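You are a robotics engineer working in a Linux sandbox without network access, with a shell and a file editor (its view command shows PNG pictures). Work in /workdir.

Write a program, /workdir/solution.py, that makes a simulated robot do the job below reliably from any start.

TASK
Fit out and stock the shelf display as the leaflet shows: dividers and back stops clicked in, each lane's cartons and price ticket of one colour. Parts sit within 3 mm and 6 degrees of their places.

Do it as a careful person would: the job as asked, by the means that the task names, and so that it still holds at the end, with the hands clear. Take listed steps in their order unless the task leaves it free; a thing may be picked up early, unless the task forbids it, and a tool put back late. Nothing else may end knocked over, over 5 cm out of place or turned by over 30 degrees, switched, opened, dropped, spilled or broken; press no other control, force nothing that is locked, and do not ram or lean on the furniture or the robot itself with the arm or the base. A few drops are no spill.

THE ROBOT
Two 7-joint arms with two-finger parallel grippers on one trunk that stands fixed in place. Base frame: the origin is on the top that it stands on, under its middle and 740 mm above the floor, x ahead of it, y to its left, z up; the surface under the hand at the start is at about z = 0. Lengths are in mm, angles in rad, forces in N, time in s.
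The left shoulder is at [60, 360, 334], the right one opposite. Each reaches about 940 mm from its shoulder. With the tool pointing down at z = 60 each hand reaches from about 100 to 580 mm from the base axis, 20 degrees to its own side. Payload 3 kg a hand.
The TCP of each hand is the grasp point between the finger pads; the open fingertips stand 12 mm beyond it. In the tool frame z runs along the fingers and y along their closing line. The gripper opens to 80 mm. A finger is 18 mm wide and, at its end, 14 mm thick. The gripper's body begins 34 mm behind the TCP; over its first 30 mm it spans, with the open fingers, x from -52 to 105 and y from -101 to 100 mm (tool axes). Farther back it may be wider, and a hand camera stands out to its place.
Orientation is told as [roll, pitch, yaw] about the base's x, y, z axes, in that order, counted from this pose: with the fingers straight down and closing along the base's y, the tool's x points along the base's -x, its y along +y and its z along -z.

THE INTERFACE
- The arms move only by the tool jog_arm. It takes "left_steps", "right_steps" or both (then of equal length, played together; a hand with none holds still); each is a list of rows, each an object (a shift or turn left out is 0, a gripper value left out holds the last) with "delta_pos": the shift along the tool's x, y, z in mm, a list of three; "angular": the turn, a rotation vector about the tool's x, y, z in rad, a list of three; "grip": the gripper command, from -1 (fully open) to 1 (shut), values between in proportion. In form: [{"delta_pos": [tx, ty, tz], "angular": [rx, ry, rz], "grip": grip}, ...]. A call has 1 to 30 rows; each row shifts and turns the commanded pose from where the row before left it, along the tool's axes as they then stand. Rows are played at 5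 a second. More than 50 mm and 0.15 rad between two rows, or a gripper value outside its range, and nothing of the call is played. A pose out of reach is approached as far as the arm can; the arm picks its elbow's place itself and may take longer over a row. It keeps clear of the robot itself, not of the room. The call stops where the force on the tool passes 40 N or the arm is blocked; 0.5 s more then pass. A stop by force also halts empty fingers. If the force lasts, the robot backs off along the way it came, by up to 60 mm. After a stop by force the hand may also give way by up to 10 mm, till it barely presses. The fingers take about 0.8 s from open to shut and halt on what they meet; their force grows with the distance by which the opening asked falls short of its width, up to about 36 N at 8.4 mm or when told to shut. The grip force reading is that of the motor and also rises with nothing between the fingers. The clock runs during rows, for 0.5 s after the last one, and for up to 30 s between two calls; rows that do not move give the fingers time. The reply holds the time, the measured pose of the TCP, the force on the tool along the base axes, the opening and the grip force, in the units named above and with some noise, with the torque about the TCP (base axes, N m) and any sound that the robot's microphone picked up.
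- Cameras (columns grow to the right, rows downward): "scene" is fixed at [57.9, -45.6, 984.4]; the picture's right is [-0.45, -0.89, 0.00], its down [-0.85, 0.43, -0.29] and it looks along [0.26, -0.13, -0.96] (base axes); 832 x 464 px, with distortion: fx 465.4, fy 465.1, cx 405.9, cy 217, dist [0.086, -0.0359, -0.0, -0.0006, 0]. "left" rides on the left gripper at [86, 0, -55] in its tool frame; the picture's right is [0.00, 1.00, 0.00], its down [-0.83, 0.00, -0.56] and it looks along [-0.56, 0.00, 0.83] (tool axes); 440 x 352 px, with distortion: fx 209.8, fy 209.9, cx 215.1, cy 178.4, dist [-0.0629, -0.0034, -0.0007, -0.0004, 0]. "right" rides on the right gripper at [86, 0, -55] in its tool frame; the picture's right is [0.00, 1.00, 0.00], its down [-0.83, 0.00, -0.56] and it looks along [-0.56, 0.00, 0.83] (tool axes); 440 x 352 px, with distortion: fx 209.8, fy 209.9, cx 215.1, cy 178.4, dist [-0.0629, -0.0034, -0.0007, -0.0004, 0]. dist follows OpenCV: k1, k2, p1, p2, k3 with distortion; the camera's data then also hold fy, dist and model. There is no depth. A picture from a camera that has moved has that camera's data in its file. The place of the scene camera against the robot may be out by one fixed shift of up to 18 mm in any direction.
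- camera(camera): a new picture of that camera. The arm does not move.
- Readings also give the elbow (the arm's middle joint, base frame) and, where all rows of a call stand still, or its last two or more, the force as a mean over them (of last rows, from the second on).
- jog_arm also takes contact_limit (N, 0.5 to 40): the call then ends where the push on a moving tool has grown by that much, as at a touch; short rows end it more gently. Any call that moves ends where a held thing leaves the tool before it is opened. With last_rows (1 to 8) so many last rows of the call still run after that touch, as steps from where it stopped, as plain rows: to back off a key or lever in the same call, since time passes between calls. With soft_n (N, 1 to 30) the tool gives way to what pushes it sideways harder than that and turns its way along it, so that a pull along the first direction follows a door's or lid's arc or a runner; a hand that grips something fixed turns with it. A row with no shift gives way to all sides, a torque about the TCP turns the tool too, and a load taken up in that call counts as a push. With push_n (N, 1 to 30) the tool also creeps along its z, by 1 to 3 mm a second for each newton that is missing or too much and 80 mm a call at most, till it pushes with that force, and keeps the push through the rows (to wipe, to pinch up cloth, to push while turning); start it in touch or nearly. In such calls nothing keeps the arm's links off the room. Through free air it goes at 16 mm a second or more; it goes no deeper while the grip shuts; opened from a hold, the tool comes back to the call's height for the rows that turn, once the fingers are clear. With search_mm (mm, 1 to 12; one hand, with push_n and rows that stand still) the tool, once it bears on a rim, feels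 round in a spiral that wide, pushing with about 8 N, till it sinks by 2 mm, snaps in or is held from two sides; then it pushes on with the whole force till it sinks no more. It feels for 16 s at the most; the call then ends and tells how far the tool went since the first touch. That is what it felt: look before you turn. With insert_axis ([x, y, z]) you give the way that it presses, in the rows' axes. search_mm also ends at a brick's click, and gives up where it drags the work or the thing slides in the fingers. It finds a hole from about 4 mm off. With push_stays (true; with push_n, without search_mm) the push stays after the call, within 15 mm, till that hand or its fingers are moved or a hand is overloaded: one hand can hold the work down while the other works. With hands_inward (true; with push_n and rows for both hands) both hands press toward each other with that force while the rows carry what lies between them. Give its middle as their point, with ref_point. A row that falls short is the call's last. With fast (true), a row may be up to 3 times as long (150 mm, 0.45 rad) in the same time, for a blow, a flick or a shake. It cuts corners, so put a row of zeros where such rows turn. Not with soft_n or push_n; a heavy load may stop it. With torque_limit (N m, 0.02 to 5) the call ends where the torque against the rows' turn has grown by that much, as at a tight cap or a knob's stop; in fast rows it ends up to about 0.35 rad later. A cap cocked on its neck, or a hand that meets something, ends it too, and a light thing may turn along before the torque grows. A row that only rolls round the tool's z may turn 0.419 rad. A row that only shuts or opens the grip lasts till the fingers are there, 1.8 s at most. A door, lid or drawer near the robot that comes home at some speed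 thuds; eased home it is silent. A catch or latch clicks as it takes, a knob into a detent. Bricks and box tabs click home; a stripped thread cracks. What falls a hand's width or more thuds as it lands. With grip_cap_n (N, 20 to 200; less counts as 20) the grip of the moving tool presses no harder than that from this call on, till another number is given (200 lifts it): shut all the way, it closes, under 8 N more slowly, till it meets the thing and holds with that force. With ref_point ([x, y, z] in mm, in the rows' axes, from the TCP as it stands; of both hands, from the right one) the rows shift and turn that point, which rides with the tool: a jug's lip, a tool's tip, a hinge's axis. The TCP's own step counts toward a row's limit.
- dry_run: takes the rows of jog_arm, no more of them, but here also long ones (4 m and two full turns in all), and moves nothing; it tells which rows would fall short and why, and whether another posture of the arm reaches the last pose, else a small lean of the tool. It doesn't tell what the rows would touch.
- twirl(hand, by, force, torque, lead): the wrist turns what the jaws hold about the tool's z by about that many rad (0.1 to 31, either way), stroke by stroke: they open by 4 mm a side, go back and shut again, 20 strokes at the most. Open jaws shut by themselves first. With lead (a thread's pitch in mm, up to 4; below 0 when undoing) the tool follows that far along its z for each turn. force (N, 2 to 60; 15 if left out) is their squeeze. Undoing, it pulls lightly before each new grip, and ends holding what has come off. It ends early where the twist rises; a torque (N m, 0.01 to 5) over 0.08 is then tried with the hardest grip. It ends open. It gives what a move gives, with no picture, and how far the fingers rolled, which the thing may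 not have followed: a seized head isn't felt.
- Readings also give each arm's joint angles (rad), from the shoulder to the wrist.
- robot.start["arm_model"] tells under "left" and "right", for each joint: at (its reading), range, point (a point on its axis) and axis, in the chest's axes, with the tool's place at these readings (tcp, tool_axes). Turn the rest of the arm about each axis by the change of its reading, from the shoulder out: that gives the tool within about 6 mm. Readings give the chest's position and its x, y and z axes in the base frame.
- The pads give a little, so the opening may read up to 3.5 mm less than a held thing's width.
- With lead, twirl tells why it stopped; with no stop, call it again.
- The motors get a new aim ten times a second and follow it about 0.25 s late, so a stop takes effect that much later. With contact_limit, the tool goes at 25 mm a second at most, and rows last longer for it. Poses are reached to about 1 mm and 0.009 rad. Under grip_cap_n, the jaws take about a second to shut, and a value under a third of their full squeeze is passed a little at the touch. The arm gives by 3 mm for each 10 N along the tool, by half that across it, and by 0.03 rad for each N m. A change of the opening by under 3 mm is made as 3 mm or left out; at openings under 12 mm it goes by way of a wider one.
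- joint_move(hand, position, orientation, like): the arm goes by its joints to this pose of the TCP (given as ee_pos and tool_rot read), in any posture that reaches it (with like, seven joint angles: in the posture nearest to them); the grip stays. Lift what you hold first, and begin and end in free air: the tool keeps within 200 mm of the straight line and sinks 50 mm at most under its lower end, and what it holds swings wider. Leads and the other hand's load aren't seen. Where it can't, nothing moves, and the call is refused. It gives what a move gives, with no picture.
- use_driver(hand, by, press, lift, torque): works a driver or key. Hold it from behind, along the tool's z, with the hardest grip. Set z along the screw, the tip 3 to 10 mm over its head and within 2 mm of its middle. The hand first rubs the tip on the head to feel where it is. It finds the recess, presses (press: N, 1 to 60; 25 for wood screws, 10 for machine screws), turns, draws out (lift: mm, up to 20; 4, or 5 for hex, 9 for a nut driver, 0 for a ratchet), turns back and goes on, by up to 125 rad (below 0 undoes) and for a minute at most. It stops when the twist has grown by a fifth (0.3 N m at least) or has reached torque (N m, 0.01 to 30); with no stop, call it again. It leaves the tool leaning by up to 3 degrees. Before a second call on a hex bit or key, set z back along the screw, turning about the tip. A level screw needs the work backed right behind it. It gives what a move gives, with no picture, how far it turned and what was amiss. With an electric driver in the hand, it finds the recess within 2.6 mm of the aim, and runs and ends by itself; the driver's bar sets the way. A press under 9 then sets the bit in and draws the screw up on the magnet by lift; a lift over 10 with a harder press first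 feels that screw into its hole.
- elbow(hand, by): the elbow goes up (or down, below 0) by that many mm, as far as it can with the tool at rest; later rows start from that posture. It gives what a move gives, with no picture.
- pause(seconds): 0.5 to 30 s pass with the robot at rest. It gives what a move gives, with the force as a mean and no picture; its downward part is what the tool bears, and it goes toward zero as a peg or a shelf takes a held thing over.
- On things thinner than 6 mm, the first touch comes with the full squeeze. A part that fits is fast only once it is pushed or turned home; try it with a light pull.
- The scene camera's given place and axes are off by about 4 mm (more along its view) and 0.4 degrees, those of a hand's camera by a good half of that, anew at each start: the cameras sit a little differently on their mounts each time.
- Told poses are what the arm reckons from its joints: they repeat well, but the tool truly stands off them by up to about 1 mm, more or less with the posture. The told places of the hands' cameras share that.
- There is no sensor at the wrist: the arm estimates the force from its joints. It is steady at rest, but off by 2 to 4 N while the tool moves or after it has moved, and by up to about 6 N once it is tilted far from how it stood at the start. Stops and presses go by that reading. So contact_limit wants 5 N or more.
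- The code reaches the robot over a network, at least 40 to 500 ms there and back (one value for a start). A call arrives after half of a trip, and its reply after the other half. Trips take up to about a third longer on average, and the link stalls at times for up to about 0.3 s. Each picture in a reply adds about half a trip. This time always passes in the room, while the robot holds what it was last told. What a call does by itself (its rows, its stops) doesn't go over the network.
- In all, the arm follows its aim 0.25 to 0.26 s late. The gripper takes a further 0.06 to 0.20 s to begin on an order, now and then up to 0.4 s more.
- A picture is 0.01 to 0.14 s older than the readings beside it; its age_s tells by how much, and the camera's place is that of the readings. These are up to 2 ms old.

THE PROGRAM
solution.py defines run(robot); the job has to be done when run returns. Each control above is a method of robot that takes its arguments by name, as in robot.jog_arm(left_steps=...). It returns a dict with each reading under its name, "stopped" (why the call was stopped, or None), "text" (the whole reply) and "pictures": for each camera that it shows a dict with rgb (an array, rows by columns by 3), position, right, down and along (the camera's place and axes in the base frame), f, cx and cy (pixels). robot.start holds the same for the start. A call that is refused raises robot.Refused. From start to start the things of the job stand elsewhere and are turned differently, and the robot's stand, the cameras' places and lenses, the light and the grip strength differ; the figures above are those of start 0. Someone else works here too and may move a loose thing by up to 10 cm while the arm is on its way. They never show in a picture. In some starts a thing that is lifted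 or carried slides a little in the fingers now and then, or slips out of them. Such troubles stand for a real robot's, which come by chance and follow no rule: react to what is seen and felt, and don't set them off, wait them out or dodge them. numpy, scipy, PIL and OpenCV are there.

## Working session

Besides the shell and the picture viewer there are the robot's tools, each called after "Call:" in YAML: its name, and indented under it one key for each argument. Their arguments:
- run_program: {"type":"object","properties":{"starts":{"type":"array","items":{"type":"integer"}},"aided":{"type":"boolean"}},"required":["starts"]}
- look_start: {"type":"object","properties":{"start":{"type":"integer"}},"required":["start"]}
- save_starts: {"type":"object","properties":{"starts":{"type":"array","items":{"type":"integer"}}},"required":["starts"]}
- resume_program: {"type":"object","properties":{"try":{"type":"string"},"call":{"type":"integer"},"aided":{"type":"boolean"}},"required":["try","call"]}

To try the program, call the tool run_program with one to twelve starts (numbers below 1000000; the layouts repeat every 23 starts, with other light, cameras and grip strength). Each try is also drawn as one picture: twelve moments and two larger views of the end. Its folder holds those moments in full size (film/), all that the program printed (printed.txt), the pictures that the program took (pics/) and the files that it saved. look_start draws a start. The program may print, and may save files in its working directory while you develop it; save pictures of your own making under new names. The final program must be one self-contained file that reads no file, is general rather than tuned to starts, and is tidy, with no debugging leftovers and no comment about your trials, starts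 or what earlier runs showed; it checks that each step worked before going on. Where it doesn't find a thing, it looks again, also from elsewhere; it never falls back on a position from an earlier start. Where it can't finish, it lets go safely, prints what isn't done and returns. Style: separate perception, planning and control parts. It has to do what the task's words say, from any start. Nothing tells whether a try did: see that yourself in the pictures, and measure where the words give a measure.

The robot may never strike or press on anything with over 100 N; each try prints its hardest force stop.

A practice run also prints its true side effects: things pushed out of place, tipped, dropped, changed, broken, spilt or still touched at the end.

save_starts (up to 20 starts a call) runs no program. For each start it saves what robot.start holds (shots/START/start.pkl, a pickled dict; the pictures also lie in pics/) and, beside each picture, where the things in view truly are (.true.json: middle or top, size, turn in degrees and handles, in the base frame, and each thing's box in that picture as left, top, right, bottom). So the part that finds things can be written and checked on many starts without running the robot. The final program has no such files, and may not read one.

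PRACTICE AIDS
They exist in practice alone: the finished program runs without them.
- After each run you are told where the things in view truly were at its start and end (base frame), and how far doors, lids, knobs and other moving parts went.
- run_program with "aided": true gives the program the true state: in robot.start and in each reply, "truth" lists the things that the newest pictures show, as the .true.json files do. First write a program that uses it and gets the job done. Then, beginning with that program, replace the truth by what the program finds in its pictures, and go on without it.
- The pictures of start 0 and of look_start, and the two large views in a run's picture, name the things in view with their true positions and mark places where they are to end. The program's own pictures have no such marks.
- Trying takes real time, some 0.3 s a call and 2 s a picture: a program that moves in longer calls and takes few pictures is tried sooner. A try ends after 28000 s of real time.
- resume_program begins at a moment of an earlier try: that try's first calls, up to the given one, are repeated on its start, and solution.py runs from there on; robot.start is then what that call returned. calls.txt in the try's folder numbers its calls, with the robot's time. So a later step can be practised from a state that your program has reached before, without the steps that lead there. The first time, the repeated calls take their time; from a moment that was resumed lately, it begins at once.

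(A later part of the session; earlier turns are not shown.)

```bash
cd /workdir; head -150 runs/021_start0/trace.txt | cut -c1-210
```

```text
  24   36.6 SURVEYED ('blue', 'orange', 'green') 20 [ 255.5 -172.9    0.  -176.2    0. ]
  24   36.6 CARRY divider [ 313.8  179.6    8.  -103.6    0. ] -> [ 354.3 -166.3    7.  -176.2    0. ] seat  cost 2.1
      take right c0.5 w7 o21.0 tip[ 0.  9. 31.] lean0 n2 h140 q[ 0.8  0.3  0.3  2.  -0.1  0.9 -1.7]
      leave right c1.4 w7 o21.0 tip[ 0.  9. 31.] lean0 n2 h140 q[ 0.5 -0.4  0.   2.8  0.   0.7 -1.1]
  29   75.5   locate5 divider [313.8 179.6] [ 0.2 -0.   0.   0.   0.  -0.1] m0.90 n136 | true [0.3 0.6 0. ] dyaw -0 tilt 0/0
  31   81.8   locate3 divider [313.7 179.4] [-0.2  0.   0.   0.   0.  -0. ] m0.89 n272 | true [0.2 0.4 0. ] dyaw -0 tilt 0/0
  36   87.8   shut 7.0 35.8 [ 0.3 -1.   1.2] 
  43   99.0   held [ 0.   0.3 -0.1 -0.  -0.1  0.1] ['m0.68', 'm0.69'] | true [-0.   0.6  0.1] dyaw 0 tilt 0/0
  43   99.0   base [ 0.1 -0.4 -0.5  0.   0.   0.1] m0.79 n1109
  45  106.5   held [ 0.1  0.  -0.  -0.   0.  -0. ] ['m0.82', 'm0.82'] | true [ 0.2  0.9 -0.2] dyaw 0 tilt 0/0
  45  106.5   base [-0.2  0.1  0.1  0.   0.   0. ] m0.72 n772
  48  109.4    ins [-0.   0.3 11.2] [-0.7 -1.3 -0.7]   
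  49  111.6    ins [ 0.1 -0.1  1.4] [ 0.5 -1.   0.4]  row 7 (right hand): touch ["stopped in row 7 (right hand): the force on the tool changed by as much as was asked; the commanded pose now lies on the row's l
  50  114.2    ins [-0.5 -0.2  1.1] [-0.8 -0.7  9.5] {'push_n': 10}  
  51  116.9    ins [-0.  -0.1 -0. ] [-3.8 -3.4 16.2] {'push_n': 18}  ['heard: snap']
  55  120.7   locate3F divider [ 354.3 -165.9] [-0.1  0.1  0.2 -0.  -0.  -0.2] m0.74 n134 | true [ 0.5  0.  -0.2] dyaw 0 tilt 0/0
  57  125.8 CARRY divider [ 302.9  134.9    8.  -103.6    0. ] -> [ 288.5 -170.4    7.  -176.1    0. ] seat  cost 2.1
      take left c1.7 w7 o21.0 tip[ 0.  9. 31.] lean0 n2 h140 q[ 0.5 -0.5  0.2  2.9  0.2  0.7  0.4]
      leave left c0.3 w7 o21.0 tip[ 0.  9. 31.] lean0 n2 h140 q[ 0.8  0.3  0.4  2.1 -0.1  0.8 -0.2]
  63  133.9   locate5 divider [302.9 134.9] [-0.8 -0.2  0.   0.   0.  -0. ] m0.94 n100 | true [0.1 0.3 0. ] dyaw -0 tilt 0/0
  65  140.4   locate3 divider [302.9 135.7] [-0.2  0.9  0.   0.   0.   0. ] m0.89 n220 | true [-0.8  0.3  0. ] dyaw -0 tilt 0/0
  70  146.5   shut 7.0 35.7 [-0.6 -0.2  1.4] 
  76  156.2   held [-0.1  0.4 -0.1  0.2  0.2  0.1] ['m0.71', 'm0.71'] | true [-0.7  0.6 -0.3] dyaw 0 tilt 0/0
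  76  156.2   base [-1.   0.4 -0.2  0.   0.  -0.2] m0.73 n877
  78  163.5   held [-0.1 -0.  -0.3  0.1  0.1  0.1] ['m0.92', 'm0.92'] | true [-0.2  0.7 -1. ] dyaw 0 tilt 0/0
  78  163.5   base [ 0.  -0.3  0.4  0.   0.   0.1] m0.60 n779
  81  166.5    ins [-0.  -0.1 11.9] [ 0.3 -0.3 -0.3]   
  82  168.8    ins [-0.3  0.3  1.3] [ 0.4 -0.1  0.3]  row 7 (left hand): touch ["stopped in row 7 (left hand): the force on the tool changed by as much as was asked; the commanded pose now lies on the row's lin
  83  171.4    ins [-0.2  0.2  0.3] [-0.5  3.1  9.5] {'push_n': 10}  ['heard: snap']
  87  175.2   locate3F divider [ 289.5 -170.5] [-0.1 -0.1  1.2 -0.4 -0.3 -0.2] m0.89 n120 | true [-0.7  0.6 -1.2] dyaw 0 tilt 0/1
  89  180.4 CARRY divider [ 292.1   90.2    8.  -103.6    0. ] -> [ 223.6 -174.8    7.  -176.3    0. ] seat  cost 2.2
      take left c1.1 w7 o21.0 tip[ 0.  9. 31.] lean0 n2 h140 q[ 0.7 -0.4  0.1  2.8  0.1  0.7 -2.6]
      leave left c1.1 w7 o21.0 tip[ 0.  9. 31.] lean0 n2 h140 q[ 0.6  0.3  0.6  2.1 -0.2  0.8 -3.2]
  93  186.1   locate5 divider [292.1  90.2] [-0.1 -0.2  0.   0.   0.  -0.1] m0.84 n136 
  95  192.5   locate3 divider [292.   90.4] [-0.1 -0.1  0.   0.   0.  -0. ] m0.78 n272 
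 100  198.7   shut 7.0 36.0 [-1.3 -1.5  0.7] 
 107  209.5   held [-0.1  0.3 -0.1  0.   0.   0.2] ['m0.78', 'm0.78'] 
 107  209.5   base [ 0.6 -0.1 -0.6  0.   0.  -0. ] m0.69 n990
 109  216.7   held [ 0.   0.  -0.   0.1 -0.1 -0. ] ['m0.87', 'm0.87'] | true [ 65.5   5.5 -17.5] dyaw 0 tilt 0/0
 109  216.7   base [-0.  -0.5 -0.1  0.   0.   0.1] m0.67 n571
 112  219.6    ins [ 0.7 -0.8 11.1] [-0.5 -2.5 -1. ]   
 113  221.9    ins [-0.1  0.1  1.2] [-1.7 -0.8  0.6]  row 7 (left hand): touch ["stopped in row 7 (left hand): the force on the tool changed by as much as was asked; the commanded pose now lies on the row's lin
 114  224.6    ins [-0.  -0.3  0.3] [-2.2  2.6  7.5] {'push_n': 10}  ['heard: snap']
 118  228.4   locate3F divider [ 223.  -174.3] [ 0.2  0.1  0.5 -0.   0.  -0.1] m0.73 n134 | true [66.1  4.4 -0.5] dyaw 0 tilt 0/0
 120  233.6 CARRY divider [ 281.3   45.5    8.  -103.6    0. ] -> [ 157.2 -178.7    7.  -176.2    0. ] seat  cost 3.0
      take left c0.7 w7 o21.0 tip[ 0.  9. 31.] lean0 n2 h140 q[ 0.7 -0.3  0.2  2.7  0.1  0.7 -2.5]
      leave left c2.2 w7 o21.0 tip[ 0.  9. 31.] lean0 n3 h140 q[ 0.8 -0.   0.6  2.4  0.   0.7 -3.3]
 124  237.3   locate5 divider [281.3  45.5] [-0.6 -0.3  0.   0.   0.  -0.2] m0.88 n136 
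 126  243.7   locate3 divider [281.2  46.1] [0.1 0.  0.  0.  0.  0. ] m0.79 n272 
 131  249.7   shut 7.0 35.7 [ 0.4 -0.8 -1.4] 
 137  259.4   held [ 0.2  0.3  0.1  0.  -0.1  0.2] ['m0.68', 'm0.68'] 
 137  259.4   base [ 0.   0.5 -0.2  0.   0.   0. ] m0.82 n716
 140  267.9   held [ 0.1  0.1 -0.1  0.  -0.1 -0. ] ['m0.83', 'm0.84'] | true [130.8   8.4 -18.2] dyaw 0 tilt 0/0
 140  267.9   base [-0.1 -0.4 -0.   0.   0.  -0. ] m0.61 n351
 143  270.9    ins [-0.  -0.  10.9] [-0.1 -2.2  0. ]   
 144  272.3    ins [-0.2  0.1  7.7] [ 0.2 -1.7 -0.4]  row 4 (left hand): touch ["stopped in row 4 (left hand): the force on the tool changed by as much as was asked; the commanded pose now lies on the row's lin
 145  274.3    ins [ 0.2 -0.2  0.2] [ 0.5 -0.6  1.3] {'push_n': 10, 'search_mm': 3} row 7 (left hand): it sank and bears again, or is held from two sides; the commanded pose is now the measured one ['heard: sna
 149  277.7   locate3F divider [ 157.3 -178.7] [ 0.3 -0.1 -0.2 -0.4 -0.2 -0.3] m0.73 n134 | true [131.9   8.8   0.2] dyaw 1 tilt 0/0
 151  283.3 CARRY back stop [ 326.7 -403.     8.   -91.3    0. ] -> [ 258.3 -206.2    7.  -176.2    0. ] seat  cost 1.4
      take left c0.7 w4 o18.0 tip[  0. -15.  42.] lean15 n2 h140 q[ 0.7  1.   0.9  1.2 -0.7  1.  -0.1]
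      leave left c0.3 w4 o18.0 tip[  0. -15.  42.] lean15 n2 h140 q[ 0.6  0.3  0.6  2.   0.1  1.  -2. ]
 157  294.5   locate6 back stop [ 326.8 -327.9] [-0.2  0.8  0.   0.   0.   1.9] m0.00 n36 
 157  294.5   locate6 green carton [ 467.8 -310.5] [ 1.5  0.1  0.   0.   0.  -1.2] m0.00 n33 | true [-1.2  0.1  0. ] dyaw 1 tilt 0/0
 157  294.5   CHANGED [('back stop', array([ 326.8, -327.9,    8. ,  -90.7,    0. ]), True, ''), ('green carton', array([ 467.8, -310.5,    0. ,   11.8,    0. ]), True, '| true [0.2 0.5 0. ] dyaw 0 tilt 0/0')]
 157  294.5 SETBACK the back stop has moved
 157  294.5 LOOK AGAIN [ 327. -328.   37.] ['back stop', 'green carton']
 168  313.6   base [-0.   0.7 -0.2  0.   0.   0. ] m0.76 n2458
 168  313.6   locate6 fence [ 262.5 -327.1] [ 0.2  0.6  0.   0.   0.  -0.1] m-0.26 n227 | true [-0.1  0.3  0. ] dyaw 0 tilt 0/0
 168  313.6   locate6 fence [ 262.5 -402.1] [-0.1  0.4  0.   0.   0.  -0. ] m-0.28 n227 | true [ 0.1 -0.   0. ] dyaw -0 tilt 0/0
 168  313.6   locate6 fence [ 262.6 -477.1] [-0.   0.2  0.   0.   0.   0. ] m-0.30 n208 | true [0.2 0.1 0. ] dyaw -0 tilt 0/0
 168  313.6   locate6 green ticket [ 214.5 -327.1] [ 0.2  1.1  0.   0.   0.  -0. ] m0.42 n219 | true [-0.6  0.4  0. ] dyaw -0 tilt 0/0
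 168  313.6   locate6 blue ticket [ 214.5 -402.1] [0.2 0.9 0.  0.  0.  0.1] m0.29 n195 | true [-0.4  0.3  0. ] dyaw -0 tilt 0/0
 168  313.6   locate6 orange ticket [ 214.6 -477.1] [ 0.2  0.2  0.   0.   0.  -0.3] m0.26 n217 | true [0.2 0.4 0. ] dyaw 0 tilt 0/0
 168  313.6   locate6 back stop [ 326.7 -403. ] [-0.8  0.   0.   0.   0.   0.2] m0.52 n629 
 168  313.6   locate6 back stop [ 295.8 -549.5] [-0.1  1.9  1.5 -2.8  1.7 -0.8] m0.39 n393 
 168  313.6   locate6 blue carton [ 420.9 -501.7] [ 0.1 -0.5  0.   0.   0.   0.9] m0.78 n322 | true [0.7 0.6 0. ] dyaw -1 tilt 0/0
 168  313.6   locate6 orange carton [ 428. -225.] [0.2 0.1 0.  0.  0.  0.2] m0.54 n470 | true [-0.1  0.9  0. ] dyaw -1 tilt 0/0
 168  313.6   locate6 green carton [ 453.4 -392.6] [0.5 0.1 0.  0.  0.  0.8] m0.59 n412 | true [0.8 0.  0. ] dyaw -1 tilt 0/0
 168  313.6   locate6 divider [ 355.  -166.5] [ 0.3 -0.9  0.   0.   0.  -0.1] m0.79 n445 | true [ 0.4 -0.4  0. ] dyaw 0 tilt 0/0
 168  313.6   locate6 divider [ 289.1 -170.8] [ 0.3 -1.   0.   0.   0.   0. ] m0.80 n387 | true [ 0.2 -0.1  0. ] dyaw 0 tilt 0/0
 168  313.6   locate6 divider [ 223.3 -175.1] [-0.  -0.9  0.   0.   0.   0.1] m0.78 n469 | true [65.8  4.3  0. ] dyaw 0 tilt 0/0
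 168  313.6   CHANGED [('back stop', array([ 296.1, -548. ,   18.9,  172.5,   87.2]), False, ''), ('back stop', array([ 326.6, -327.3,    8. ,  -90.5,    0. ]), False, ''), ('green carton', array([ 467.5, -310.
 168  313.6 CARRY back stop [ 326.7 -403.     8.   -91.3    0. ] -> [ 258.4 -206.9    7.  -176.2    0. ] seat  cost 1.4
      take left c0.7 w4 o18.0 tip[  0. -15.  42.] lean15 n2 h140 q[ 0.7  1.   0.9  1.2 -0.7  1.  -0.1]
      leave left c0.3 w4 o18.0 tip[  0. -15.  42.] lean15 n2 h140 q[ 0.6  0.3  0.6  2.   0.1  1.  -2. ]
 177  334.1   locate6 back stop [ 326.6 -327.3] [0.4 1.1 0.  0.  0.  0.8] m0.00 n37 
 177  334.1   locate6 green carton [ 467.5 -310.2] [ 1.6 -0.5  0.   0.   0.  -1.4] m0.00 n36 | true [-1.2  0.4  0. ] dyaw 2 tilt 0/0
 177  334.1   CHANGED [('back stop', array([ 296.1, -548.7,   15.7,  170.6,   80.6]), False, ''), ('back stop', array([ 326.6, -327.3,    8. ,  -90.5,    0. ]), True, ''), ('green carton', array([ 467.5, -310.2
 177  334.1 SETBACK the back stop has moved
 177  334.1 LOOK AGAIN [ 301. -521.   20.] ['back stop', 'green carton']
 193  363.7   locate6 blue ticket [ 214.5 -402.1] [ 0.1  1.   0.   0.   0.  -0.6] m0.11 n217 | true [-0.5  0.2  0. ] dyaw 1 tilt 0/0
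 193  363.7   locate6 orange ticket [ 214.6 -477.1] [ 0.2  0.9  0.   0.   0.  -0.3] m-0.09 n219 | true [-0.5  0.3  0. ] dyaw 0 tilt 0/0
 193  363.7   locate6 back stop [ 326.7 -403. ] [-0.8  0.6  0.   0.   0.   2.1] m0.60 n572 
 193  363.7   locate6 blue carton [ 420.9 -501.7] [ 0.3 -0.7  0.   0.   0.   0.1] m0.63 n447 | true [0.5 0.4 0. ] dyaw 0 tilt 0/0
 193  363.7   locate6 orange carton [ 200.  -559.5] [-0.1 -0.8  0.   0.   0.   0.6] m0.58 n450 | true [0.2 0.4 0. ] dyaw -0 tilt 0/0
 193  363.7   locate6 green carton [ 453.4 -392.6] [ 0.5 -0.7  0.   0.   0.  -1. ] m0.58 n338 | true [-0.1  0.   0. ] dyaw 1 tilt 0/0
 193  363.7   locate6 back stop [ 296.1 -548.7] [-0.2  0.1  2.3 -5.4  1.  -0.3] m0.55 n696 
 193  363.7   CHANGED [('back stop', array([ 296.6, -546.6,   16.2,  171.5,   75.2]), False, ''), ('back stop', array([ 327.7, -326.9,    8. ,  -90.8,    0. ]), False, ''), ('green carton', array([ 468.4, -309.
 215  400.6   base [ 0.3  0.2  0.4  0.   0.  -0. ] m0.70 n6698
 215  400.6   locate6 blue ticket [ 214.5 -402.1] [0.1 0.5 0.  0.  0.  0.4] m0.09 n488 | true [-0.1  0.2  0. ] dyaw -0 tilt 0/0
 215  400.6   locate6 back stop [ 326.7 -403. ] [-0.4  0.1  0.   0.   0.   0.6] m0.55 n1773 
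 215  400.6   locate6 blue carton [ 420.9 -501.7] [ 0.3 -0.3  0.   0.   0.  -0.2] m0.63 n1115 | true [0.8 0.4 0. ] dyaw 0 tilt 0/0
 215  400.6   locate6 orange carton [ 200.  -559.5] [ 0.  -0.3  0.   0.   0.   0. ] m0.60 n1030 | true [0.7 0.4 0. ] dyaw 0 tilt 0/0
 215  400.6   locate6 green carton [ 453.4 -392.6] [ 0.4 -0.3  0.   0.   0.  -0.5] m0.61 n1226 | true [0.3 0.1 0. ] dyaw 0 tilt 0/0
 215  400.6   locate6 back stop [ 296.6 -546.6] [ 0.4  0.3  0.  -0.9 -0.2  0.2] m0.56 n1780 
 215  400.6   locate6 back stop [ 327.7 -326.9] [ 0.2 -0.5  0.   0.   0.   0.1] m0.55 n1692 
 215  400.6 CARRY back stop [ 326.7 -403.     8.   -91.3    0. ] -> [ 258.1 -207.1    7.  -176.3    0. ] seat  cost 1.4
      take left c0.7 w4 o18.0 tip[  0. -15.  42.] lean15 n2 h140 q[ 0.7  1.   0.9  1.2 -0.7  1.  -0.1]
      leave left c0.3 w4 o18.0 tip[  0. -15.  42.] lean15 n2 h140 q[ 0.6  0.3  0.6  2.   0.1  1.  -2. ]
 223  421.4   locate6 back stop [ 327.7 -326.9] [0.5 0.4 0.  0.  0.  0.1] m0.00 n34 
 223  421.4   locate6 green carton [ 468.4 -309.2] [ 0.7 -1.1  0.   0.   0.  -6.4] m0.00 n32 | true [-1.4  0.1  0. ] dyaw 2 tilt 0/0
 223  421.4   CHANGED [('back stop', array([ 327.7, -326.9,    8. ,  -90.8,    0. ]), True, ''), ('green carton', array([ 468.4, -309.2,    0. ,   16.9,    0. ]), True, '| true [-0.4 -0.8  0. ] dyaw -5 tilt 0/0
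 223  421.4 SETBACK the back stop has moved
 223  421.4 LOOK AGAIN [ 328. -327.   37.] ['orange ticket', 'back stop', 'green carton']
 234  440.3   base [-0.1 -0.3 -0.3  0.   0.   0. ] m0.75 n2435
 234  440.3   locate6 green ticket [ 214.5 -327.1] [0.1 1.2 0.  0.  0.  0.5] m0.46 n218 | true [-0.7  0.2  0. ] dyaw -1 tilt 0/0
 234  440.3   locate6 blue ticket [ 214.5 -402.1] [0.3 0.9 0.  0.  0.  0.2] m0.28 n179 | true [-0.4  0.4  0. ] dyaw -0 tilt 0/0
 234  440.3   locate6 back stop [ 326.7 -403. ] [-0.6  0.1  0.   0.   0.   0.5] m0.52 n631 
 234  440.3   locate6 blue carton [ 420.9 -501.7] [ 0.2 -0.4  0.   0.   0.   0.7] m0.77 n321 | true [0.8 0.5 0. ] dyaw -1 tilt 0/0
 234  440.3   locate6 orange carton [ 428. -225.] [0.1 0.2 0.  0.  0.  0.5] m0.53 n473 | true [-0.   0.7  0. ] dyaw -1 tilt 0/0
 234  440.3   locate6 green carton [ 453.4 -392.6] [0.7 0.1 0.  0.  0.  0.6] m0.60 n414 | true [ 0.8 -0.1  0. ] dyaw -1 tilt 0/0
 234  440.3   locate6 divider [ 354.8 -166.4] [ 0.2 -0.7  0.   0.   0.  -0.1] m0.79 n448 | true [ 0.4 -0.3  0. ] dyaw 0 tilt 0/0
 234  440.3   locate6 divider [ 288.9 -170.8] [ 0.1 -1.   0.   0.   0.   0.1] m0.82 n394 | true [ 0.2 -0.3  0. ] dyaw 0 tilt 0/0
 234  440.3   locate6 divider [ 223.1 -175.1] [-0.3 -1.   0.   0.   0.   0. ] m0.79 n465 | true [65.7  4.1  0. ] dyaw 0 tilt 0/0
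 234  440.3   locate6 fence [ 305.6 -199.8] [ 1.2  0.  -2.   0.  -5.8 -0. ] m0.55 n131 | true [ -59.4 -129.2   18.5] dyaw -4 tilt 0/90
 234  440.3   locate6 back stop [ 296.6 -546.6] [ 0.5  0.1  0.7 -2.2 -0.2  0.6] m0.52 n457 
 234  440.3   CHANGED [('fence', array([ 303.4, -199. ,    8.5,   93.6,   90. ]), False, '| true [ -59.4 -129.2   18.5] dyaw -4 tilt 0/90'), ('orange ticket', array([ 215.2, -477.3,    8. ,   90.1,    0. ]), Fa
 234  440.3 CARRY back stop [ 326.7 -403.     8.   -91.3    0. ] -> [ 258.3 -206.9    7.  -176.2    0. ] seat  cost 1.4
      take left c0.7 w4 o18.0 tip[  0. -15.  42.] lean15 n2 h140 q[ 0.7  1.   0.9  1.2 -0.7  1.  -0.1]
      leave left c0.3 w4 o18.0 tip[  0. -15.  42.] lean15 n2 h140 q[ 0.6  0.3  0.6  2.   0.1  1.  -2. ]
 243  459.5   locate6 back stop [ 326.7 -327.2] [ 0.5  1.2  0.   0.   0.  -0.4] m0.00 n34 
 243  459.5   locate6 green carton [ 467.7 -310.1] [ 1.5 -0.5  0.   0.   0.  -1. ] m0.00 n30 | true [-1.2  0.3  0. ] dyaw 2 tilt 0/0
 243  459.5   CHANGED [('back stop', array([ 326.7, -327.2,    8. ,  -89.9,    0. ]), True, ''), ('green carton', array([ 467.7, -310.1,    0. ,   11.2,    0. ]), True, '| true [0.3 0.1 0. ] dyaw 1 tilt 0/0')]
 243  459.5 SETBACK the back stop has moved
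 243  459.5 LOOK AGAIN [ 327. -327.   37.] ['back stop', 'green carton']
 254  478.5   base [-0.2 -0.  -0.1  0.   0.   0. ] m0.75 n2431
 254  478.5   locate6 green ticket [ 214.5 -327.1] [-0.   1.   0.   0.   0.  -0.6] m0.40 n218 | true [-0.5  0.1  0. ] dyaw 1 tilt 0/0
 254  478.5   locate6 blue ticket [ 214.5 -402.1] [0.1 0.8 0.  0.  0.  0.2] m0.31 n193 | true [-0.3  0.3  0. ] dyaw -0 tilt 0/0
 254  478.5   locate6 back stop [ 326.7 -403. ] [-0.7 -0.   0.   0.   0.   0.1] m0.50 n629 
 254  478.5   locate6 blue carton [ 420.9 -501.7] [ 0.2 -0.5  0.   0.   0.   0.9] m0.77 n322 | true [0.7 0.5 0. ] dyaw -1 tilt 0/0
 254  478.5   locate6 orange carton [ 428. -225.] [0.2 0.2 0.  0.  0.  0.4] m0.53 n470 | true [-0.1  0.7  0. ] dyaw -1 tilt 0/0
 254  478.5   locate6 green carton [ 453.4 -392.6] [0.7 0.3 0.  0.  0.  0.7] m0.60 n416 | true [ 1.  -0.1  0. ] dyaw -1 tilt 0/0
 254  478.5   locate6 divider [ 355.  -166.3] [ 0.4 -0.9  0.   0.   0.  -0.2] m0.78 n444 | true [ 0.5 -0.5  0. ] dyaw 0 tilt 0/0
 254  478.5   locate6 divider [ 289.1 -170.7] [ 0.3 -1.1  0.   0.   0.  -0. ] m0.80 n386 | true [ 0.3 -0.4  0. ] dyaw 0 tilt 0/0
 254  478.5   locate6 divider [ 223.2 -175.1] [ 0.  -1.   0.   0.   0.   0.2] m0.78 n469 | true [65.8  4.1  0. ] dyaw 0 tilt 0/0
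 254  478.5   locate6 back stop [ 296.6 -546.6] [ 0.6  0.6  1.  -2.1 -0.1  0.3] m0.54 n462 
 254  478.5   locate6 fence [ 303.6 -198.9] [ 0.   0.  -0.5 -0.  -0.3 -0. ] m0.59 n168 | true [ -59.  -129.2   18.5] dyaw -3 tilt 0/90
 254  478.5   locate6 orange ticket [ 215.2 -477.3] [ 0.   0.3  0.   0.   0.  -0.6] m0.26 n216 | true [0.1 0.3 0. ] dyaw 1 tilt 0/0
 254  478.5   CHANGED [('back stop', array([ 326.6, -327.2,    8. ,  -90.2,    0. ]), False, ''), ('green carton', array([ 467.5, -310. ,    0. ,   11.2,    0. ]), False, '| true [ 0.5 -0.   0. ] dyaw 1 tilt 0/
 254  478.5 CARRY back stop [ 326.7 -403.     8.   -91.3    0. ] -> [ 258.4 -206.8    7.  -176.2    0. ] seat  cost 1.4
```

```bash
cd /workdir && cat > dev/tr.py <<'E'
# compact view of a trace: python3 dev/tr.py RUN START [from to] ; one line per carry
import sys,re,glob
f=glob.glob(f'/workdir/runs/{int(sys.argv[1]):03d}_start{sys.argv[2]}*/trace.txt')[0]
lo,hi=(int(sys.argv[3]),int(sys.argv[4])) if len(sys.argv)>4 else (0,1e9)
out='';n=0
def sq(s): return re.sub(r'\s+',' ',s).replace('[ ','[').replace(' ]',']').replace('. ',' ').replace('.]',']')
for l in open(f):
    m=re.match(r'\s*(\d+)\s+([\d.]+) (.*)',l)
    if m: n=int(m[1]); t=m[3].strip()
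    else: t=l.strip()
    if not lo<=n<=hi: continue
    t=sq(t)
    if t.startswith('CARRY'): out+=f"\n{n} "+re.sub(r'\[(-?\d+)\S* (-?\d+)\S* [^\]]*\]',r'(\1,\2)',t[6:]).replace('cost ','c').replace('-> ','>').replace(' seat','')
    elif t.startswith(('take','leave')): w=t.split(); out+=f" {w[1][0]}"+(f"{w[3]}<{re.search(r'lean(\d+)',t)[1]}" if w[0]=='leave' else '')
    elif t.startswith('shut'): out+=' g'+t.split()[1]
    elif t.startswith('ins'):
        e=re.search(r'\[(.*?)\]',t)[1].split()
        if 'touch' in t or 'push_n' in t: out+=(' T' if 'push_n' not in t else ' S' if 'search' in t else ' P')+(','.join(e) if 'push_n' not in t else e[2])+('!' if 'snap' in t else '')
    elif t.startswith('held'):
        e=[float(x) for x in re.search(r'\[(.*?)\]',t)[1].split()]
        if max(map(abs,e[:3]))>1.2 or max(map(abs,e[3:]))>1.2: out+=' HELD'+str(e).replace(' ','')
    elif t.startswith('locate3F'): out+=' V'+re.findall(r'\[(.*?)\]',t)[1].replace(' ',',')+re.search(r' (m-?[\d.]+)',t)[1]
    elif t.startswith('SETBACK'): out+=' **'+t[12:60]
    elif t.startswith('RELEAVE'): out+=f'\n   {n} re'
    elif t.startswith('jog'): out+=' J('+t[4:110]+')'
print(out)
E
python3 dev/tr.py 21 0 | grep -v "has moved$" | cut -c1-260; python3 dev/tr.py 21 5 | grep -v "has moved$\|not seen where it was$" | cut -c1-260
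```

```text
24 divider (313,179) >(354,-166) c2.1 r rw7<0 g7.0 T0.1,-0.1,1.4 P1.1 P-0! V-0.1,0.1,0.2,-0,-0,-0.2m0.74
57 divider (302,134) >(288,-170) c2.1 l lw7<0 g7.0 T-0.3,0.3,1.3 P0.3! V-0.1,-0.1,1.2,-0.4,-0.3,-0.2m0.89
89 divider (292,90) >(223,-174) c2.2 l lw7<0 g7.0 T-0.1,0.1,1.2 P0.3! V0.2,0.1,0.5,-0,0,-0.1m0.73
120 divider (281,45) >(157,-178) c3.0 l lw7<0 g7.0 T-0.2,0.1,7.7 S0.2! V0.3,-0.1,-0.2,-0.4,-0.2,-0.3m0.73
374 blue ticket (214,-402) >(262,-327) rest c23.4 r rw48<8 **blue ticket is not seen where it was
418 orange carton (428,-225) >(255,-170) c1.0 l lw50<0 g49.1 V0.1,2.1,-1.3,0.7,0.1,-0.3m0.57
453 orange carton (200,-559) >(253,-132) c2.4 r rw50<45 g49.1 HELD[-1.3,0.5,0.5,-0.0,-1.7,0.1] T-0.4,-0.5,-1.8 V0,0.2,-0.3,-1.2,-0.3,-0.2m0.88
491 blue carton (420,-501) >(319,-129) c2.2 r rw34<0 g33.3 T-0,-0,-0.6 V-0.8,-0.7,-0.5,-0.3,0.4,-0.1m0.67
523 orange ticket (215,-477) >(249,-85) c3.1 r rw48<40 g47.3 T0.2,-0.1,-0.9 V0.5,0.6,-0.5,2.2,-0.1,-0.5m0.23
553 blue ticket (213,-407) >(315,-80) c11.4 r rw48<8 **blue ticket is not seen where it was
578 blue ticket (213,-407) >(317,-81) c11.4 r rw48<8 **blue ticket is not seen where it was
627 green ticket (214,-327) >(184,-89) c5.0 l lw48<8 g47.6 V0.4,-0.1,-2.2,-1.4,-0.2,0.4m0.11 **green ticket is not seen to stand as it was put
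691 header (448,76) >(261,-258) c1.0 l lw4<0 g3.9 V-0.5,0,0.1,0,0.5,0.1m0.76
760 blue carton (534,-321) >(321,-166) c3.7 r rw50<8 g48.6 T0.4,0.3,-1.6 V-0.1,-0.7,0.6,0.2,0.1,-0.3m0.75
793 green carton (467,-310) >(189,-174) c2.8 l lw50<0 g48.6 HELD[-1.5,0.3,0.8,-0.3,0.4,-0.1] T-1,0.3,12.3 **green carton did not go home
   824 re T-0.3,0.4,12.1 **green carton did not go home
   837 re T-0.1,0.2,12 **green carton did not go home
   849 re T0.2,-0,11.8 **green carton did not go home
   1029 re V-0,-0.6,-1.4,0.6,-0.3,-0.2m0.75
1084 orange carton (253,-134) >(253,-133) c1.7 l lw50<0 J([254.2 -136 98.7] [-1.3 -0.3 2.5] row 3 (left hand): touch ["stopped in row 3 (left hand): the force on th) **fingers missed the orange carton
   1181 re V-1.3,0.6,-1.5,-0.4,-0.4,0.4m0.63
   1527 re V-1.3,-0.7,-0.9,-0.2,0.6,0.1m0.77

24 front slots (298,-98) >(319,-76) rest c3.0 l lw34<0 J([298 -97.9 29.2] [0.1 1.7 1.4] row 3 (left hand): touch ["stopped in row 3 (left hand): the force on the t) **fingers missed the front slots
51 divider (210,84) >(183,-212) c4.1 l lw7<30 g7.0 T-0.2,-0.8,-0! V0.1,-1.6,0.2,-1.5,-0.6,0.3m0.83
85 divider (207,130) >(191,-146) c4.1 l lw7<15 g7.0 P-0.3! V-0,0.7,0.8,1.1,0.5,0.1m0.62
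118 divider (203,176) >(197,-80) c2.9 r rw7<0 g7.0 T-0.3,0.3,-0.2! V0.5,0,-0,-0.6,-0.1,0.2m0.88
   229 re T-0.6,-0.3,8.6 S-0.1 V-0.4,-0.7,0.4,-0.4,0.2,-0m0.85
   275 re T-0.2,-0.8,1.4 P0.9 P0! V0.2,-0.3,0.4,-0.3,-0.3,-0m0.79
294 back stop (296,-359) >(160,-109) c2.7 l lw4<0 g3.2 T0.1,-0.7,1.3 P1 P0.2! V0.3,0.2,0.2,0.4,-1.7,0m0.08 **back stop is not seen to stand as it was put
548 orange carton (458,-33) >(195,-113) c0.8 l lw50<0 g49.3 J([458.6 -33.4 172.8] [-0.5 1.3 0] row 9 (left hand): the held thing left the tool; the commanded pose is no) **orange carton slipped out of the fingers
570 orange carton (456,-32) >(196,-114) c0.8 l lw50<0 g49.3 HELD[-3.6,0.2,-5.3,-0.0,1.7,0.0] **orange carton needs another way down
   586 re T0.4,-0.1,17.7 **orange carton did not go home
   598 re T-1,-0.2,17.6 **orange carton did not go home
   609 re T-0.2,-0.5,17.3 **orange carton did not go home
   674 re J([386 -182.6 92.2] [-0.2 1.8 0.8] row 4 (left hand): touch ["stopped in row 4 (left hand): the force on the) **left hand was stopped on its way down
   696 re **left arm was stopped (left hand): the held thing **orange carton slipped out of the fingers
709 orange carton (592,-528) >(232,-117) c3.6 r rw50<0 g49.3 T-0.2,-0.2,-1.4 V-0.1,1,-0.9,-0.3,-0.2,0.3m0.52
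751 blue carton (411,-481) >(226,-182) c3.3 r rw34<30 g33.3 V-2.3,1,-0.1,1,1.1,0.5m0.58
788 green carton (375,-7) >(240,-51) c1.4 l lw50<0 g48.7 HELD[-2.5,0.3,1.7,-0.2,0.9,0.1] **green carton needs another way down
   806 re V0.2,0.6,-1.5,0.3,-0.2,-0.2m0.64
837 orange ticket (181,-507) >(281,-122) c3.8 r rw48<40 g47.3 T0.2,0,-0.2 V0.2,0,-0.6,-0.7,0.3,0.4m0.24
1171 header (360,164) >(108,-104) c2.8 l lw4<0 g4.1 T-0.7,-0.1,19.8 S-0.3 V-0.2,-1.4,0,-1.9,0.2,-0.3m0.56
1243 orange carton (230,-120) >(385,-137) rest c6.7 l lw34<0 g33.6 HELD[-1.3,0.2,0.8,-0.1,-0.0,0.2] V-1.7,-0.3,-0.5,-0.2,0.3,-0m0.50
1273 orange carton (385,-137) >(195,-113) c0.9 l lw50<0 g49.3 V-0,-0.6,-0.7,-0.1,-0.1,-0m0.61
1305 blue carton (401,-562) >(189,-179) c4.0 r rw50<30 g48.7 HELD[-1.7,0.1,1.1,-0.1,-0.1,-0.1] **blue carton needs another way down
   1323 re T0.3,0.4,2.8 V0.2,0.6,0.7,0.4,0.2,-0.1m0.41
1341 green carton (429,-302) >(202,-48) c1.5 l lw50<0 g49.0 HELD[-2.7,0.4,1.9,-0.2,0.4,0.1] **green carton needs another way down
   1362 re T-0.2,-0.6,0.9 V0,1.9,-0.3,3.5,0.5,-0.3m0.89
```

```bash
cd /workdir && cat > dev/tx.sh <<'E'
#!/bin/bash
# tx.sh RUN START FROM TO [grep -v pattern]
awk -v a=$3 -v b=$4 '{ if ($1+0>0) n=$1+0; if (n>=a && n<=b) print }' /workdir/runs/$(printf %03d $1)_start$2*/trace.txt | grep -v "${5:-zzzz}" | sed -E 's/ +/ /g; s/\[ /[/g; s/ \]/]/g; s/\. / /g; s/array//g' | cut -c1-${W:-170}
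E
chmod +x dev/tx.sh; dev/tx.sh 21 5 548 708 "locate6\|base" ; dev/tx.sh 21 5 788 830 "locate6\|base"; dev/tx.sh 21 5 24 50 "locate6"
```

```text
 548 1080.3 CHANGED [('fence', ([160.4, -158.7, 8.5, -5.2, 90.]), False, '')]
 548 1080.3 CARRY orange carton [458 -33.8 0 67.7 0.] -> [195.6 -113.2 7 84.2 0.] seat cost 0.8
 take left c0.2 w50 o64.0 tip[0 0 60.] lean0 n2 h140 q[0.5 0.1 0.3 2.1 -0 0.9 0.4]
 leave left c0.5 w50 o64.0 tip[0 0 60.] lean0 n2 h140 q[0.8 -0.1 0.5 2.4 0 0.8 1.2]
 552 1115.1 locate5 orange carton [458 -33.8] [-0.1 -0.2 0 0 0 -0.3] m0.61 n152 | true [-0.2 -0.1 0.] dyaw -0 tilt 0/0
 554 1122.1 locate3 orange carton [458.2 -33.9] [0 -0.3 0 0 0 -0.] m0.58 n304 | true [-0.5 0 0.] dyaw -0 tilt 0/0
 559 1128.7 shut 49.3 18.4 [-0.8 2 0.4] 
 562 1133.9 jog [458.6 -33.4 172.8] [-0.5 1.3 0.] row 9 (left hand): the held thing left the tool; the commanded pose is now the measured one ['stopped in row 9 (left han
 562 1133.9 SETBACK the orange carton slipped out of the fingers
 562 1133.9 LOOK AGAIN [458 -33 141.] ['orange carton']
 570 1147.3 CHANGED [('orange carton', ([456.9, -32.7, 0 , 67.6, 0.]), False, '| true [0.1 0.7 0.] dyaw 0 tilt 0/0')]
 570 1147.3 CARRY orange carton [456.9 -32.7 0 67.6 0.] -> [196.2 -114 7 84.3 0.] seat cost 0.8
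 take left c0.2 w50 o64.0 tip[0 0 60.] lean0 n2 h140 q[0.5 0.1 0.3 2.1 -0 0.9 0.4]
 leave left c0.5 w50 o64.0 tip[0 0 60.] lean0 n2 h140 q[0.8 -0 0.5 2.4 0 0.8 1.2]
 573 1154.2 locate5 orange carton [456.9 -32.7] [0.5 0.2 0 0 0 -0.3] m0.60 n152 | true [0.1 0.2 0.] dyaw 1 tilt 0/0
 575 1161.1 locate3 orange carton [456.9 -32.2] [0 -0.2 0 0 0 -0.1] m0.56 n304 | true [-0.1 0.3 0.] dyaw 1 tilt 0/0
 580 1167.6 shut 49.3 17.9 [0 0.4 0.6] 
 586 1177.5 held [-3.6 0.2 -5.3 -0 1.7 0.] ['m0.32', 'm0.42'] | true [-2.3 0.6 -17.8] dyaw -0 tilt 0/2
 586 1177.5 SETBACK the orange carton needs another way down
 586 1177.5 RELEAVE [196.2 -113.5 7 84.3 0.] left c0.6 w50 o64.0 tip[-0 2 55.] lean2 n2 h140 q[0.6 -0.1 0.7 2.4 0 0.8 1.2]
 588 1179.2 held [-0 0 -0 -0 -0.1 0.] ['m0.42', 'm0.42'] | true [-2.2 0.5 -17.6] dyaw -0 tilt 2/0
 590 1184.5 held [0.3 0 -0.1 0 -0 -0.] ['m0.38', 'm0.45'] | true [-2.1 -0.2 -17.5] dyaw -0 tilt 2/0
 596 1192.3 ins [0.4 -0.1 17.7] [-2 1.2 1.5] row 2 (left hand): touch ["stopped in row 2 (left hand): the force on the tool changed by as much as was asked; the commanded
 596 1192.3 SETBACK the orange carton did not go home
 598 1197.4 RELEAVE [196.3 -113.2 7 84.3 0.] left c0.6 w50 o64.0 tip[-0 2 54.] lean2 n2 h140 q[0.6 -0.1 0.7 2.4 0 0.8 1.2]
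 600 1198.3 held [-0.1 0 0 -0 0 0.] ['m0.42', 'm0.42'] | true [-2.4 -0.3 -17.6] dyaw -0 tilt 1/0
 602 1203.6 held [0.2 0 -0.1 -0.1 0 0.] ['m0.38', 'm0.44'] | true [-1.6 -0.5 -17.4] dyaw -0 tilt 1/0
 607 1210.7 ins [-1 -0.2 17.6] [0.9 1 2.6] row 4 (left hand): touch ["stopped in row 4 (left hand): the force on the tool changed by as much as was asked; the commanded p
 607 1210.7 SETBACK the orange carton did not go home
 609 1215.8 RELEAVE [196.2 -113.1 7 84.3 0.] left c0.5 w50 o64.0 tip[-0 2 54.] lean2 n2 h140 q[0.6 -0.1 0.7 2.4 0 0.8 1.2]
 611 1216.7 held [-0.1 0 0 -0 0 0.] ['m0.42', 'm0.42'] | true [-1.9 -0 -17.1] dyaw -0 tilt 1/0
 613 1222.0 held [0.2 0 -0.2 -0.1 -0 -0.] ['m0.40', 'm0.46'] | true [-1.5 0.4 -17.6] dyaw -0 tilt 1/0
 619 1230.2 ins [-0.2 -0.5 17.3] [-0.5 1.1 0.1] row 3 (left hand): touch ["stopped in row 3 (left hand): the force on the tool changed by as much as was asked; the comman
 619 1230.2 SETBACK the orange carton did not go home
 621 1235.3 RELEAVE [385 -182 0 0 0.] left c0.2 w50 o64.0 tip[-0 2 54.] lean2 n2 h140 q[0.8 0.3 0.3 1.9 -0.1 0.9 -0.5]
 624 1239.3 held [-0.2 -0.1 0.1 0 0.1 -0.] ['m0.36', 'm0.36'] | true [-0.1 2.3 -17.5] dyaw -0 tilt 1/0
 624 1239.3 CHANGED [('green carton', ([429.9, -301.7, 0 , 63.8, 0.]), True, '| true [0.1 -0.3 0.] dyaw 0 tilt 0/0')]
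 624 1239.3 SETBACK the green carton has moved
 624 1239.3 LOOK AGAIN [430 -302 40.] ['green carton']
 636 1260.1 CHANGED [('green carton', ([429.9, -302.1, 0 , 63.7, 0.]), False, '| true [0.1 0.1 0.] dyaw 0 tilt 0/0'), ('fence', ([260.5, -195.1, 8.5, -5.3, 90.]), False, 
 636 1260.1 RELEAVE [385 -182 0 0 0.] left c0.2 w50 o64.0 tip[-0 2 54.] lean2 n2 h140 q[0.8 0.3 0.3 1.9 -0.1 0.9 -0.5]
 643 1273.1 held [0.2 -0.1 7.3 0.1 3.7 -0.] ['m0.20', 'm0.34'] | true [-0 3.7 -17.] dyaw 0 tilt 3/4
 643 1273.1 CHANGED [('green carton', ([429.9, -302.1, 0 , 63.7, 0.]), True, '| true [0.1 0.1 0.] dyaw 0 tilt 0/0')]
 643 1273.1 SETBACK the green carton has moved
 643 1273.1 LOOK AGAIN [430 -302 40.] ['green carton']
 655 1294.7 CHANGED [('green carton', ([430.2, -302 , 0 , 63.5, 0.]), False, '| true [-0.2 0 0.] dyaw 0 tilt 0/0')]
 655 1294.7 RELEAVE [385 -182 0 0 0.] left c0.2 w50 o64.0 tip[-0 2 62.] lean5 n2 h140 q[0.7 0.3 0.4 1.9 -0.1 0.8 -0.5]
 662 1307.3 held [0.9 0 0.4 0.1 0.5 -0.] ['m0.37', 'm0.38'] | true [-0.8 2.9 -17.6] dyaw 0 tilt 1/0
 662 1307.3 CHANGED [('green carton', ([430.2, -302 , 0 , 63.5, 0.]), True, '| true [-0.2 0 0.] dyaw 0 tilt 0/0')]
 662 1307.3 SETBACK the green carton has moved
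 662 1307.3 LOOK AGAIN [430 -302 40.] ['green carton']
 674 1329.7 CHANGED [('green carton', ([429.9, -302.1, 0 , 63.9, 0.]), False, '| true [0.1 0.1 0.] dyaw 0 tilt 0/0')]
 674 1329.7 RELEAVE [379.6 -181.9 1.8 89.9 6.] left c0.2 w50 o64.0 tip[-0 1 62.] lean0 n2 h140 q[0.8 0.3 0.2 1.8 -0.1 1 1.1]
 681 1342.8 held [0.7 0 0.5 0.1 0.8 -0.] ['m0.39', 'm0.43'] | true [-4.2 0.1 -16.3] dyaw 0 tilt 8/7
 683 1352.1 jog [386 -182.6 92.2] [-0.2 1.8 0.8] row 4 (left hand): touch ["stopped in row 4 (left hand): the force on the tool changed by as much as was asked; the comma
 683 1352.1 SETBACK the left hand was stopped on its way down
 685 1357.2 LOOK AGAIN [386 -183 92.] []
 696 1374.5 CHANGED [('fence', ([658.4, -62.1, 1.5, 19.3, 90.]), False, '')]
 696 1374.5 RELEAVE [377.8 -182 2.1 89.9 6.8] left c0.2 w50 o64.0 tip[-0 0 63.] lean0 n2 h140 q[0.8 0.3 0.2 1.8 -0.1 1 1.1]
 701 1388.3 SETBACK the left arm was stopped (left hand): the held thing left the tool; the commanded pose is now the measured one
 701 1388.3 SETBACK the orange carton slipped out of the fingers
 701 1388.3 LOOK AGAIN [528 -12 438.] ['orange carton']
 788 1536.5 CARRY green carton [375.6 -7.7 0 27.7 0.] -> [240.1 -51.2 7 84.1 0.] seat cost 1.4
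 take left c0.4 w50 o64.0 tip[0 0 67.] lean0 n2 h140 q[0.6 -0.1 0.3 2.4 0 0.8 -0.2]
 leave left c0.9 w50 o53.2 tip[0 0 67.] lean0 n2 h140 q[0.7 -0.2 0.5 2.5 0.1 0.8 1.]
 794 1545.8 locate5 green carton [375.6 -7.7] [-0.2 -0.6 0 0 0 -0.3] m0.71 n152 | true [0.3 0.3 0.] dyaw -0 tilt 0/0
 796 1553.6 locate3 green carton [375.7 -8.3] [0 -0.3 0 0 0 0.1] m0.66 n304 | true [0.1 0.6 0.] dyaw -1 tilt 0/0
 800 1559.3 shut 48.7 17.1 [-1 1.7 1.1] 
 806 1569.3 held [-2.5 0.3 1.7 -0.2 0.9 0.1] ['m0.63', 'm0.79'] | true [-2.4 -0.5 2.] dyaw 0 tilt 0/1
 806 1569.3 SETBACK the green carton needs another way down
 806 1569.3 RELEAVE [239.5 -51.3 7 84.3 0.] left c0.9 w50 o53.2 tip[-0 2 69.] lean1 n2 h140 q[0.8 -0.2 0.4 2.5 0.1 0.8 1.]
 809 1572.0 held [-0 0 -0 -0.1 0 0.1] ['m0.79', 'm0.79'] | true [-2.2 -0.3 1.4] dyaw -0 tilt 1/0
 811 1577.8 held [0.1 -0 -0.1 0.1 -0 0.] ['m0.71', 'm0.72'] | true [-2.4 0.1 1.6] dyaw -0 tilt 1/0
 817 1584.9 ins [0 -0.2 1.9] [-0.5 2.6 -0.1] 
 818 1586.0 ins [-0.4 -0.2 -1.1] [-1.1 2.7 2.7] 
 822 1590.3 locate3F green carton [239.9 -51.4] [0.2 0.6 -1.5 0.3 -0.2 -0.2] m0.64 n132 | true [-0.5 -0.6 1.5] dyaw 0 tilt 0/0
 824 1594.7 CARRY orange ticket [181.4 -507.5 8 -90.9 0.] -> [281.4 -122.1 7 -95.9 0.] seat cost 3.8
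 take right c1.9 w48 o62.0 tip[0 0 16.] lean40 n2 h140 q[-0 -0.6 -0.6 2.9 -0.6 1.5 -0.1]
 leave right c0.3 w48 o62.0 tip[0 0 16.] lean40 n2 h140 q[0.4 -0.1 0.2 2.6 0.5 1.3 0.4]
 830 1603.2 CHANGED [('back stop', ([295.1, -435.1, 8 , -84.3, 0.]), False, '')]
 830 1603.2 SETBACK the back stop has moved
 830 1603.2 LOOK AGAIN [295 -435 37.] []
 24 39.7 SURVEYED ('blue', 'orange', 'green') 20 [218.6 -159.9 0 87 0.]
 24 39.7 CARRY front slots [298 -98 7 87 0.] -> [319.2 -76.8 7 87.9 0.] rest cost 3.0
 take left c1.0 w34 o39.0 tip[0 0 2.] lean0 n2 h140 q[-0.2 0.5 1.3 2.3 -0.6 0.8 -3.2]
 leave left c1.7 w34 o39.0 tip[0 0 2.] lean0 n2 h140 q[-0.1 0.2 1.1 2.3 -0.3 0.7 -3.5]
 31 84.3 base [0.1 -0.2 0.6 0 0 0.] m0.71 n788
 33 91.4 base [-0 -0 0.6 0 0 0.] m0.48 n1287
 36 95.2 jog [298 -97.9 29.2] [0.1 1.7 1.4] row 3 (left hand): touch ["stopped in row 3 (left hand): the force on the tool changed by as much as was asked; the commanded 
 37 96.0 SETBACK the fingers missed the front slots
 39 101.0 LOOK AGAIN [298 -98 10.] []
```

```bash
cd /workdir && cat >> dev/load.py <<'E'
KINDS={k.name:k for k in (DIVIDER,STOP,FENCE,CARTON,TICKET,HEADER)}
def states(run): return pickle.load(open(rundir(run)+'/states.pkl','rb'))
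def placeof(state):
    W=Workplace(); d=dict(state['place'])
    for key in('parts','lost'): d[key]=[Part(KINDS[k],c,T,None if s is None else SEATS[s]) for k,c,T,s in d[key]]
    W.__dict__.update(d); return W
class Run:
    """lazy views of a traced run, by call number"""
    def __init__(s,run):
        s.S=pickle.load(open(rundir(run)+'/shots.pkl','rb')); s.st=states(run); s.by={x['call']:x for x in s.S[2:]}
        a=[dict(x,rgb=cv2.imdecode(x['rgb'],1)) for x in s.S[:2]]
        s.rig=rigof({**a[0]['read'],'pictures':{'left':a[0],'right':a[1]}}); s.rig.mount=s.st[min(s.st)]['mount']; s.first=a
        s.trace=open(rundir(run)+'/trace.txt').read().split('\n')
    def view(s,call):
        x=s.by[call]; s.rig.reply=x['read']; v=s.rig.view(x['cam'],dict(x,rgb=cv2.imdecode(x['rgb'],1))); v.truth=x['truth']; v.call=call; return v
    def calls(s,a,b): return [c for c in s.by if a<=c<=b]
    def place(s,call): return placeof(s.st[max(k for k in s.st if k<=call)])
def truepose(t,kind): return pose(np.array(t['centre'])-kind.middle,rot_z(np.radians(t['yaw'])))
def overlay(v,part,where,others=Boxes(),**k):
    return draw(v,[Traces(v,part.edges.at(where),others+part.kind.boxes.at(where),3)],**k)
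E
cat > /tmp/a.py <<'E'
exec(open('/workdir/dev/load.py').read())
R=Run((21,5)); ims=[]
for c,col in((796,'green'),(806,'green'),(575,'orange'),(586,'orange')):
    v=R.view(c); p=Part(CARTON,col,None)
    t=min((t for t in v.truth if 'carton' in t['name']),key=lambda t:np.linalg.norm(np.array(t['centre'])-v.tool[:3,3]))
    ims.append(overlay(v,p,truepose(t,CARTON),sc=2,crop=(90,350,90,352),text=c))
save(ims,2)
E
OMP_NUM_THREADS=1 python3 /tmp/a.py
```

```text
(no output)
```

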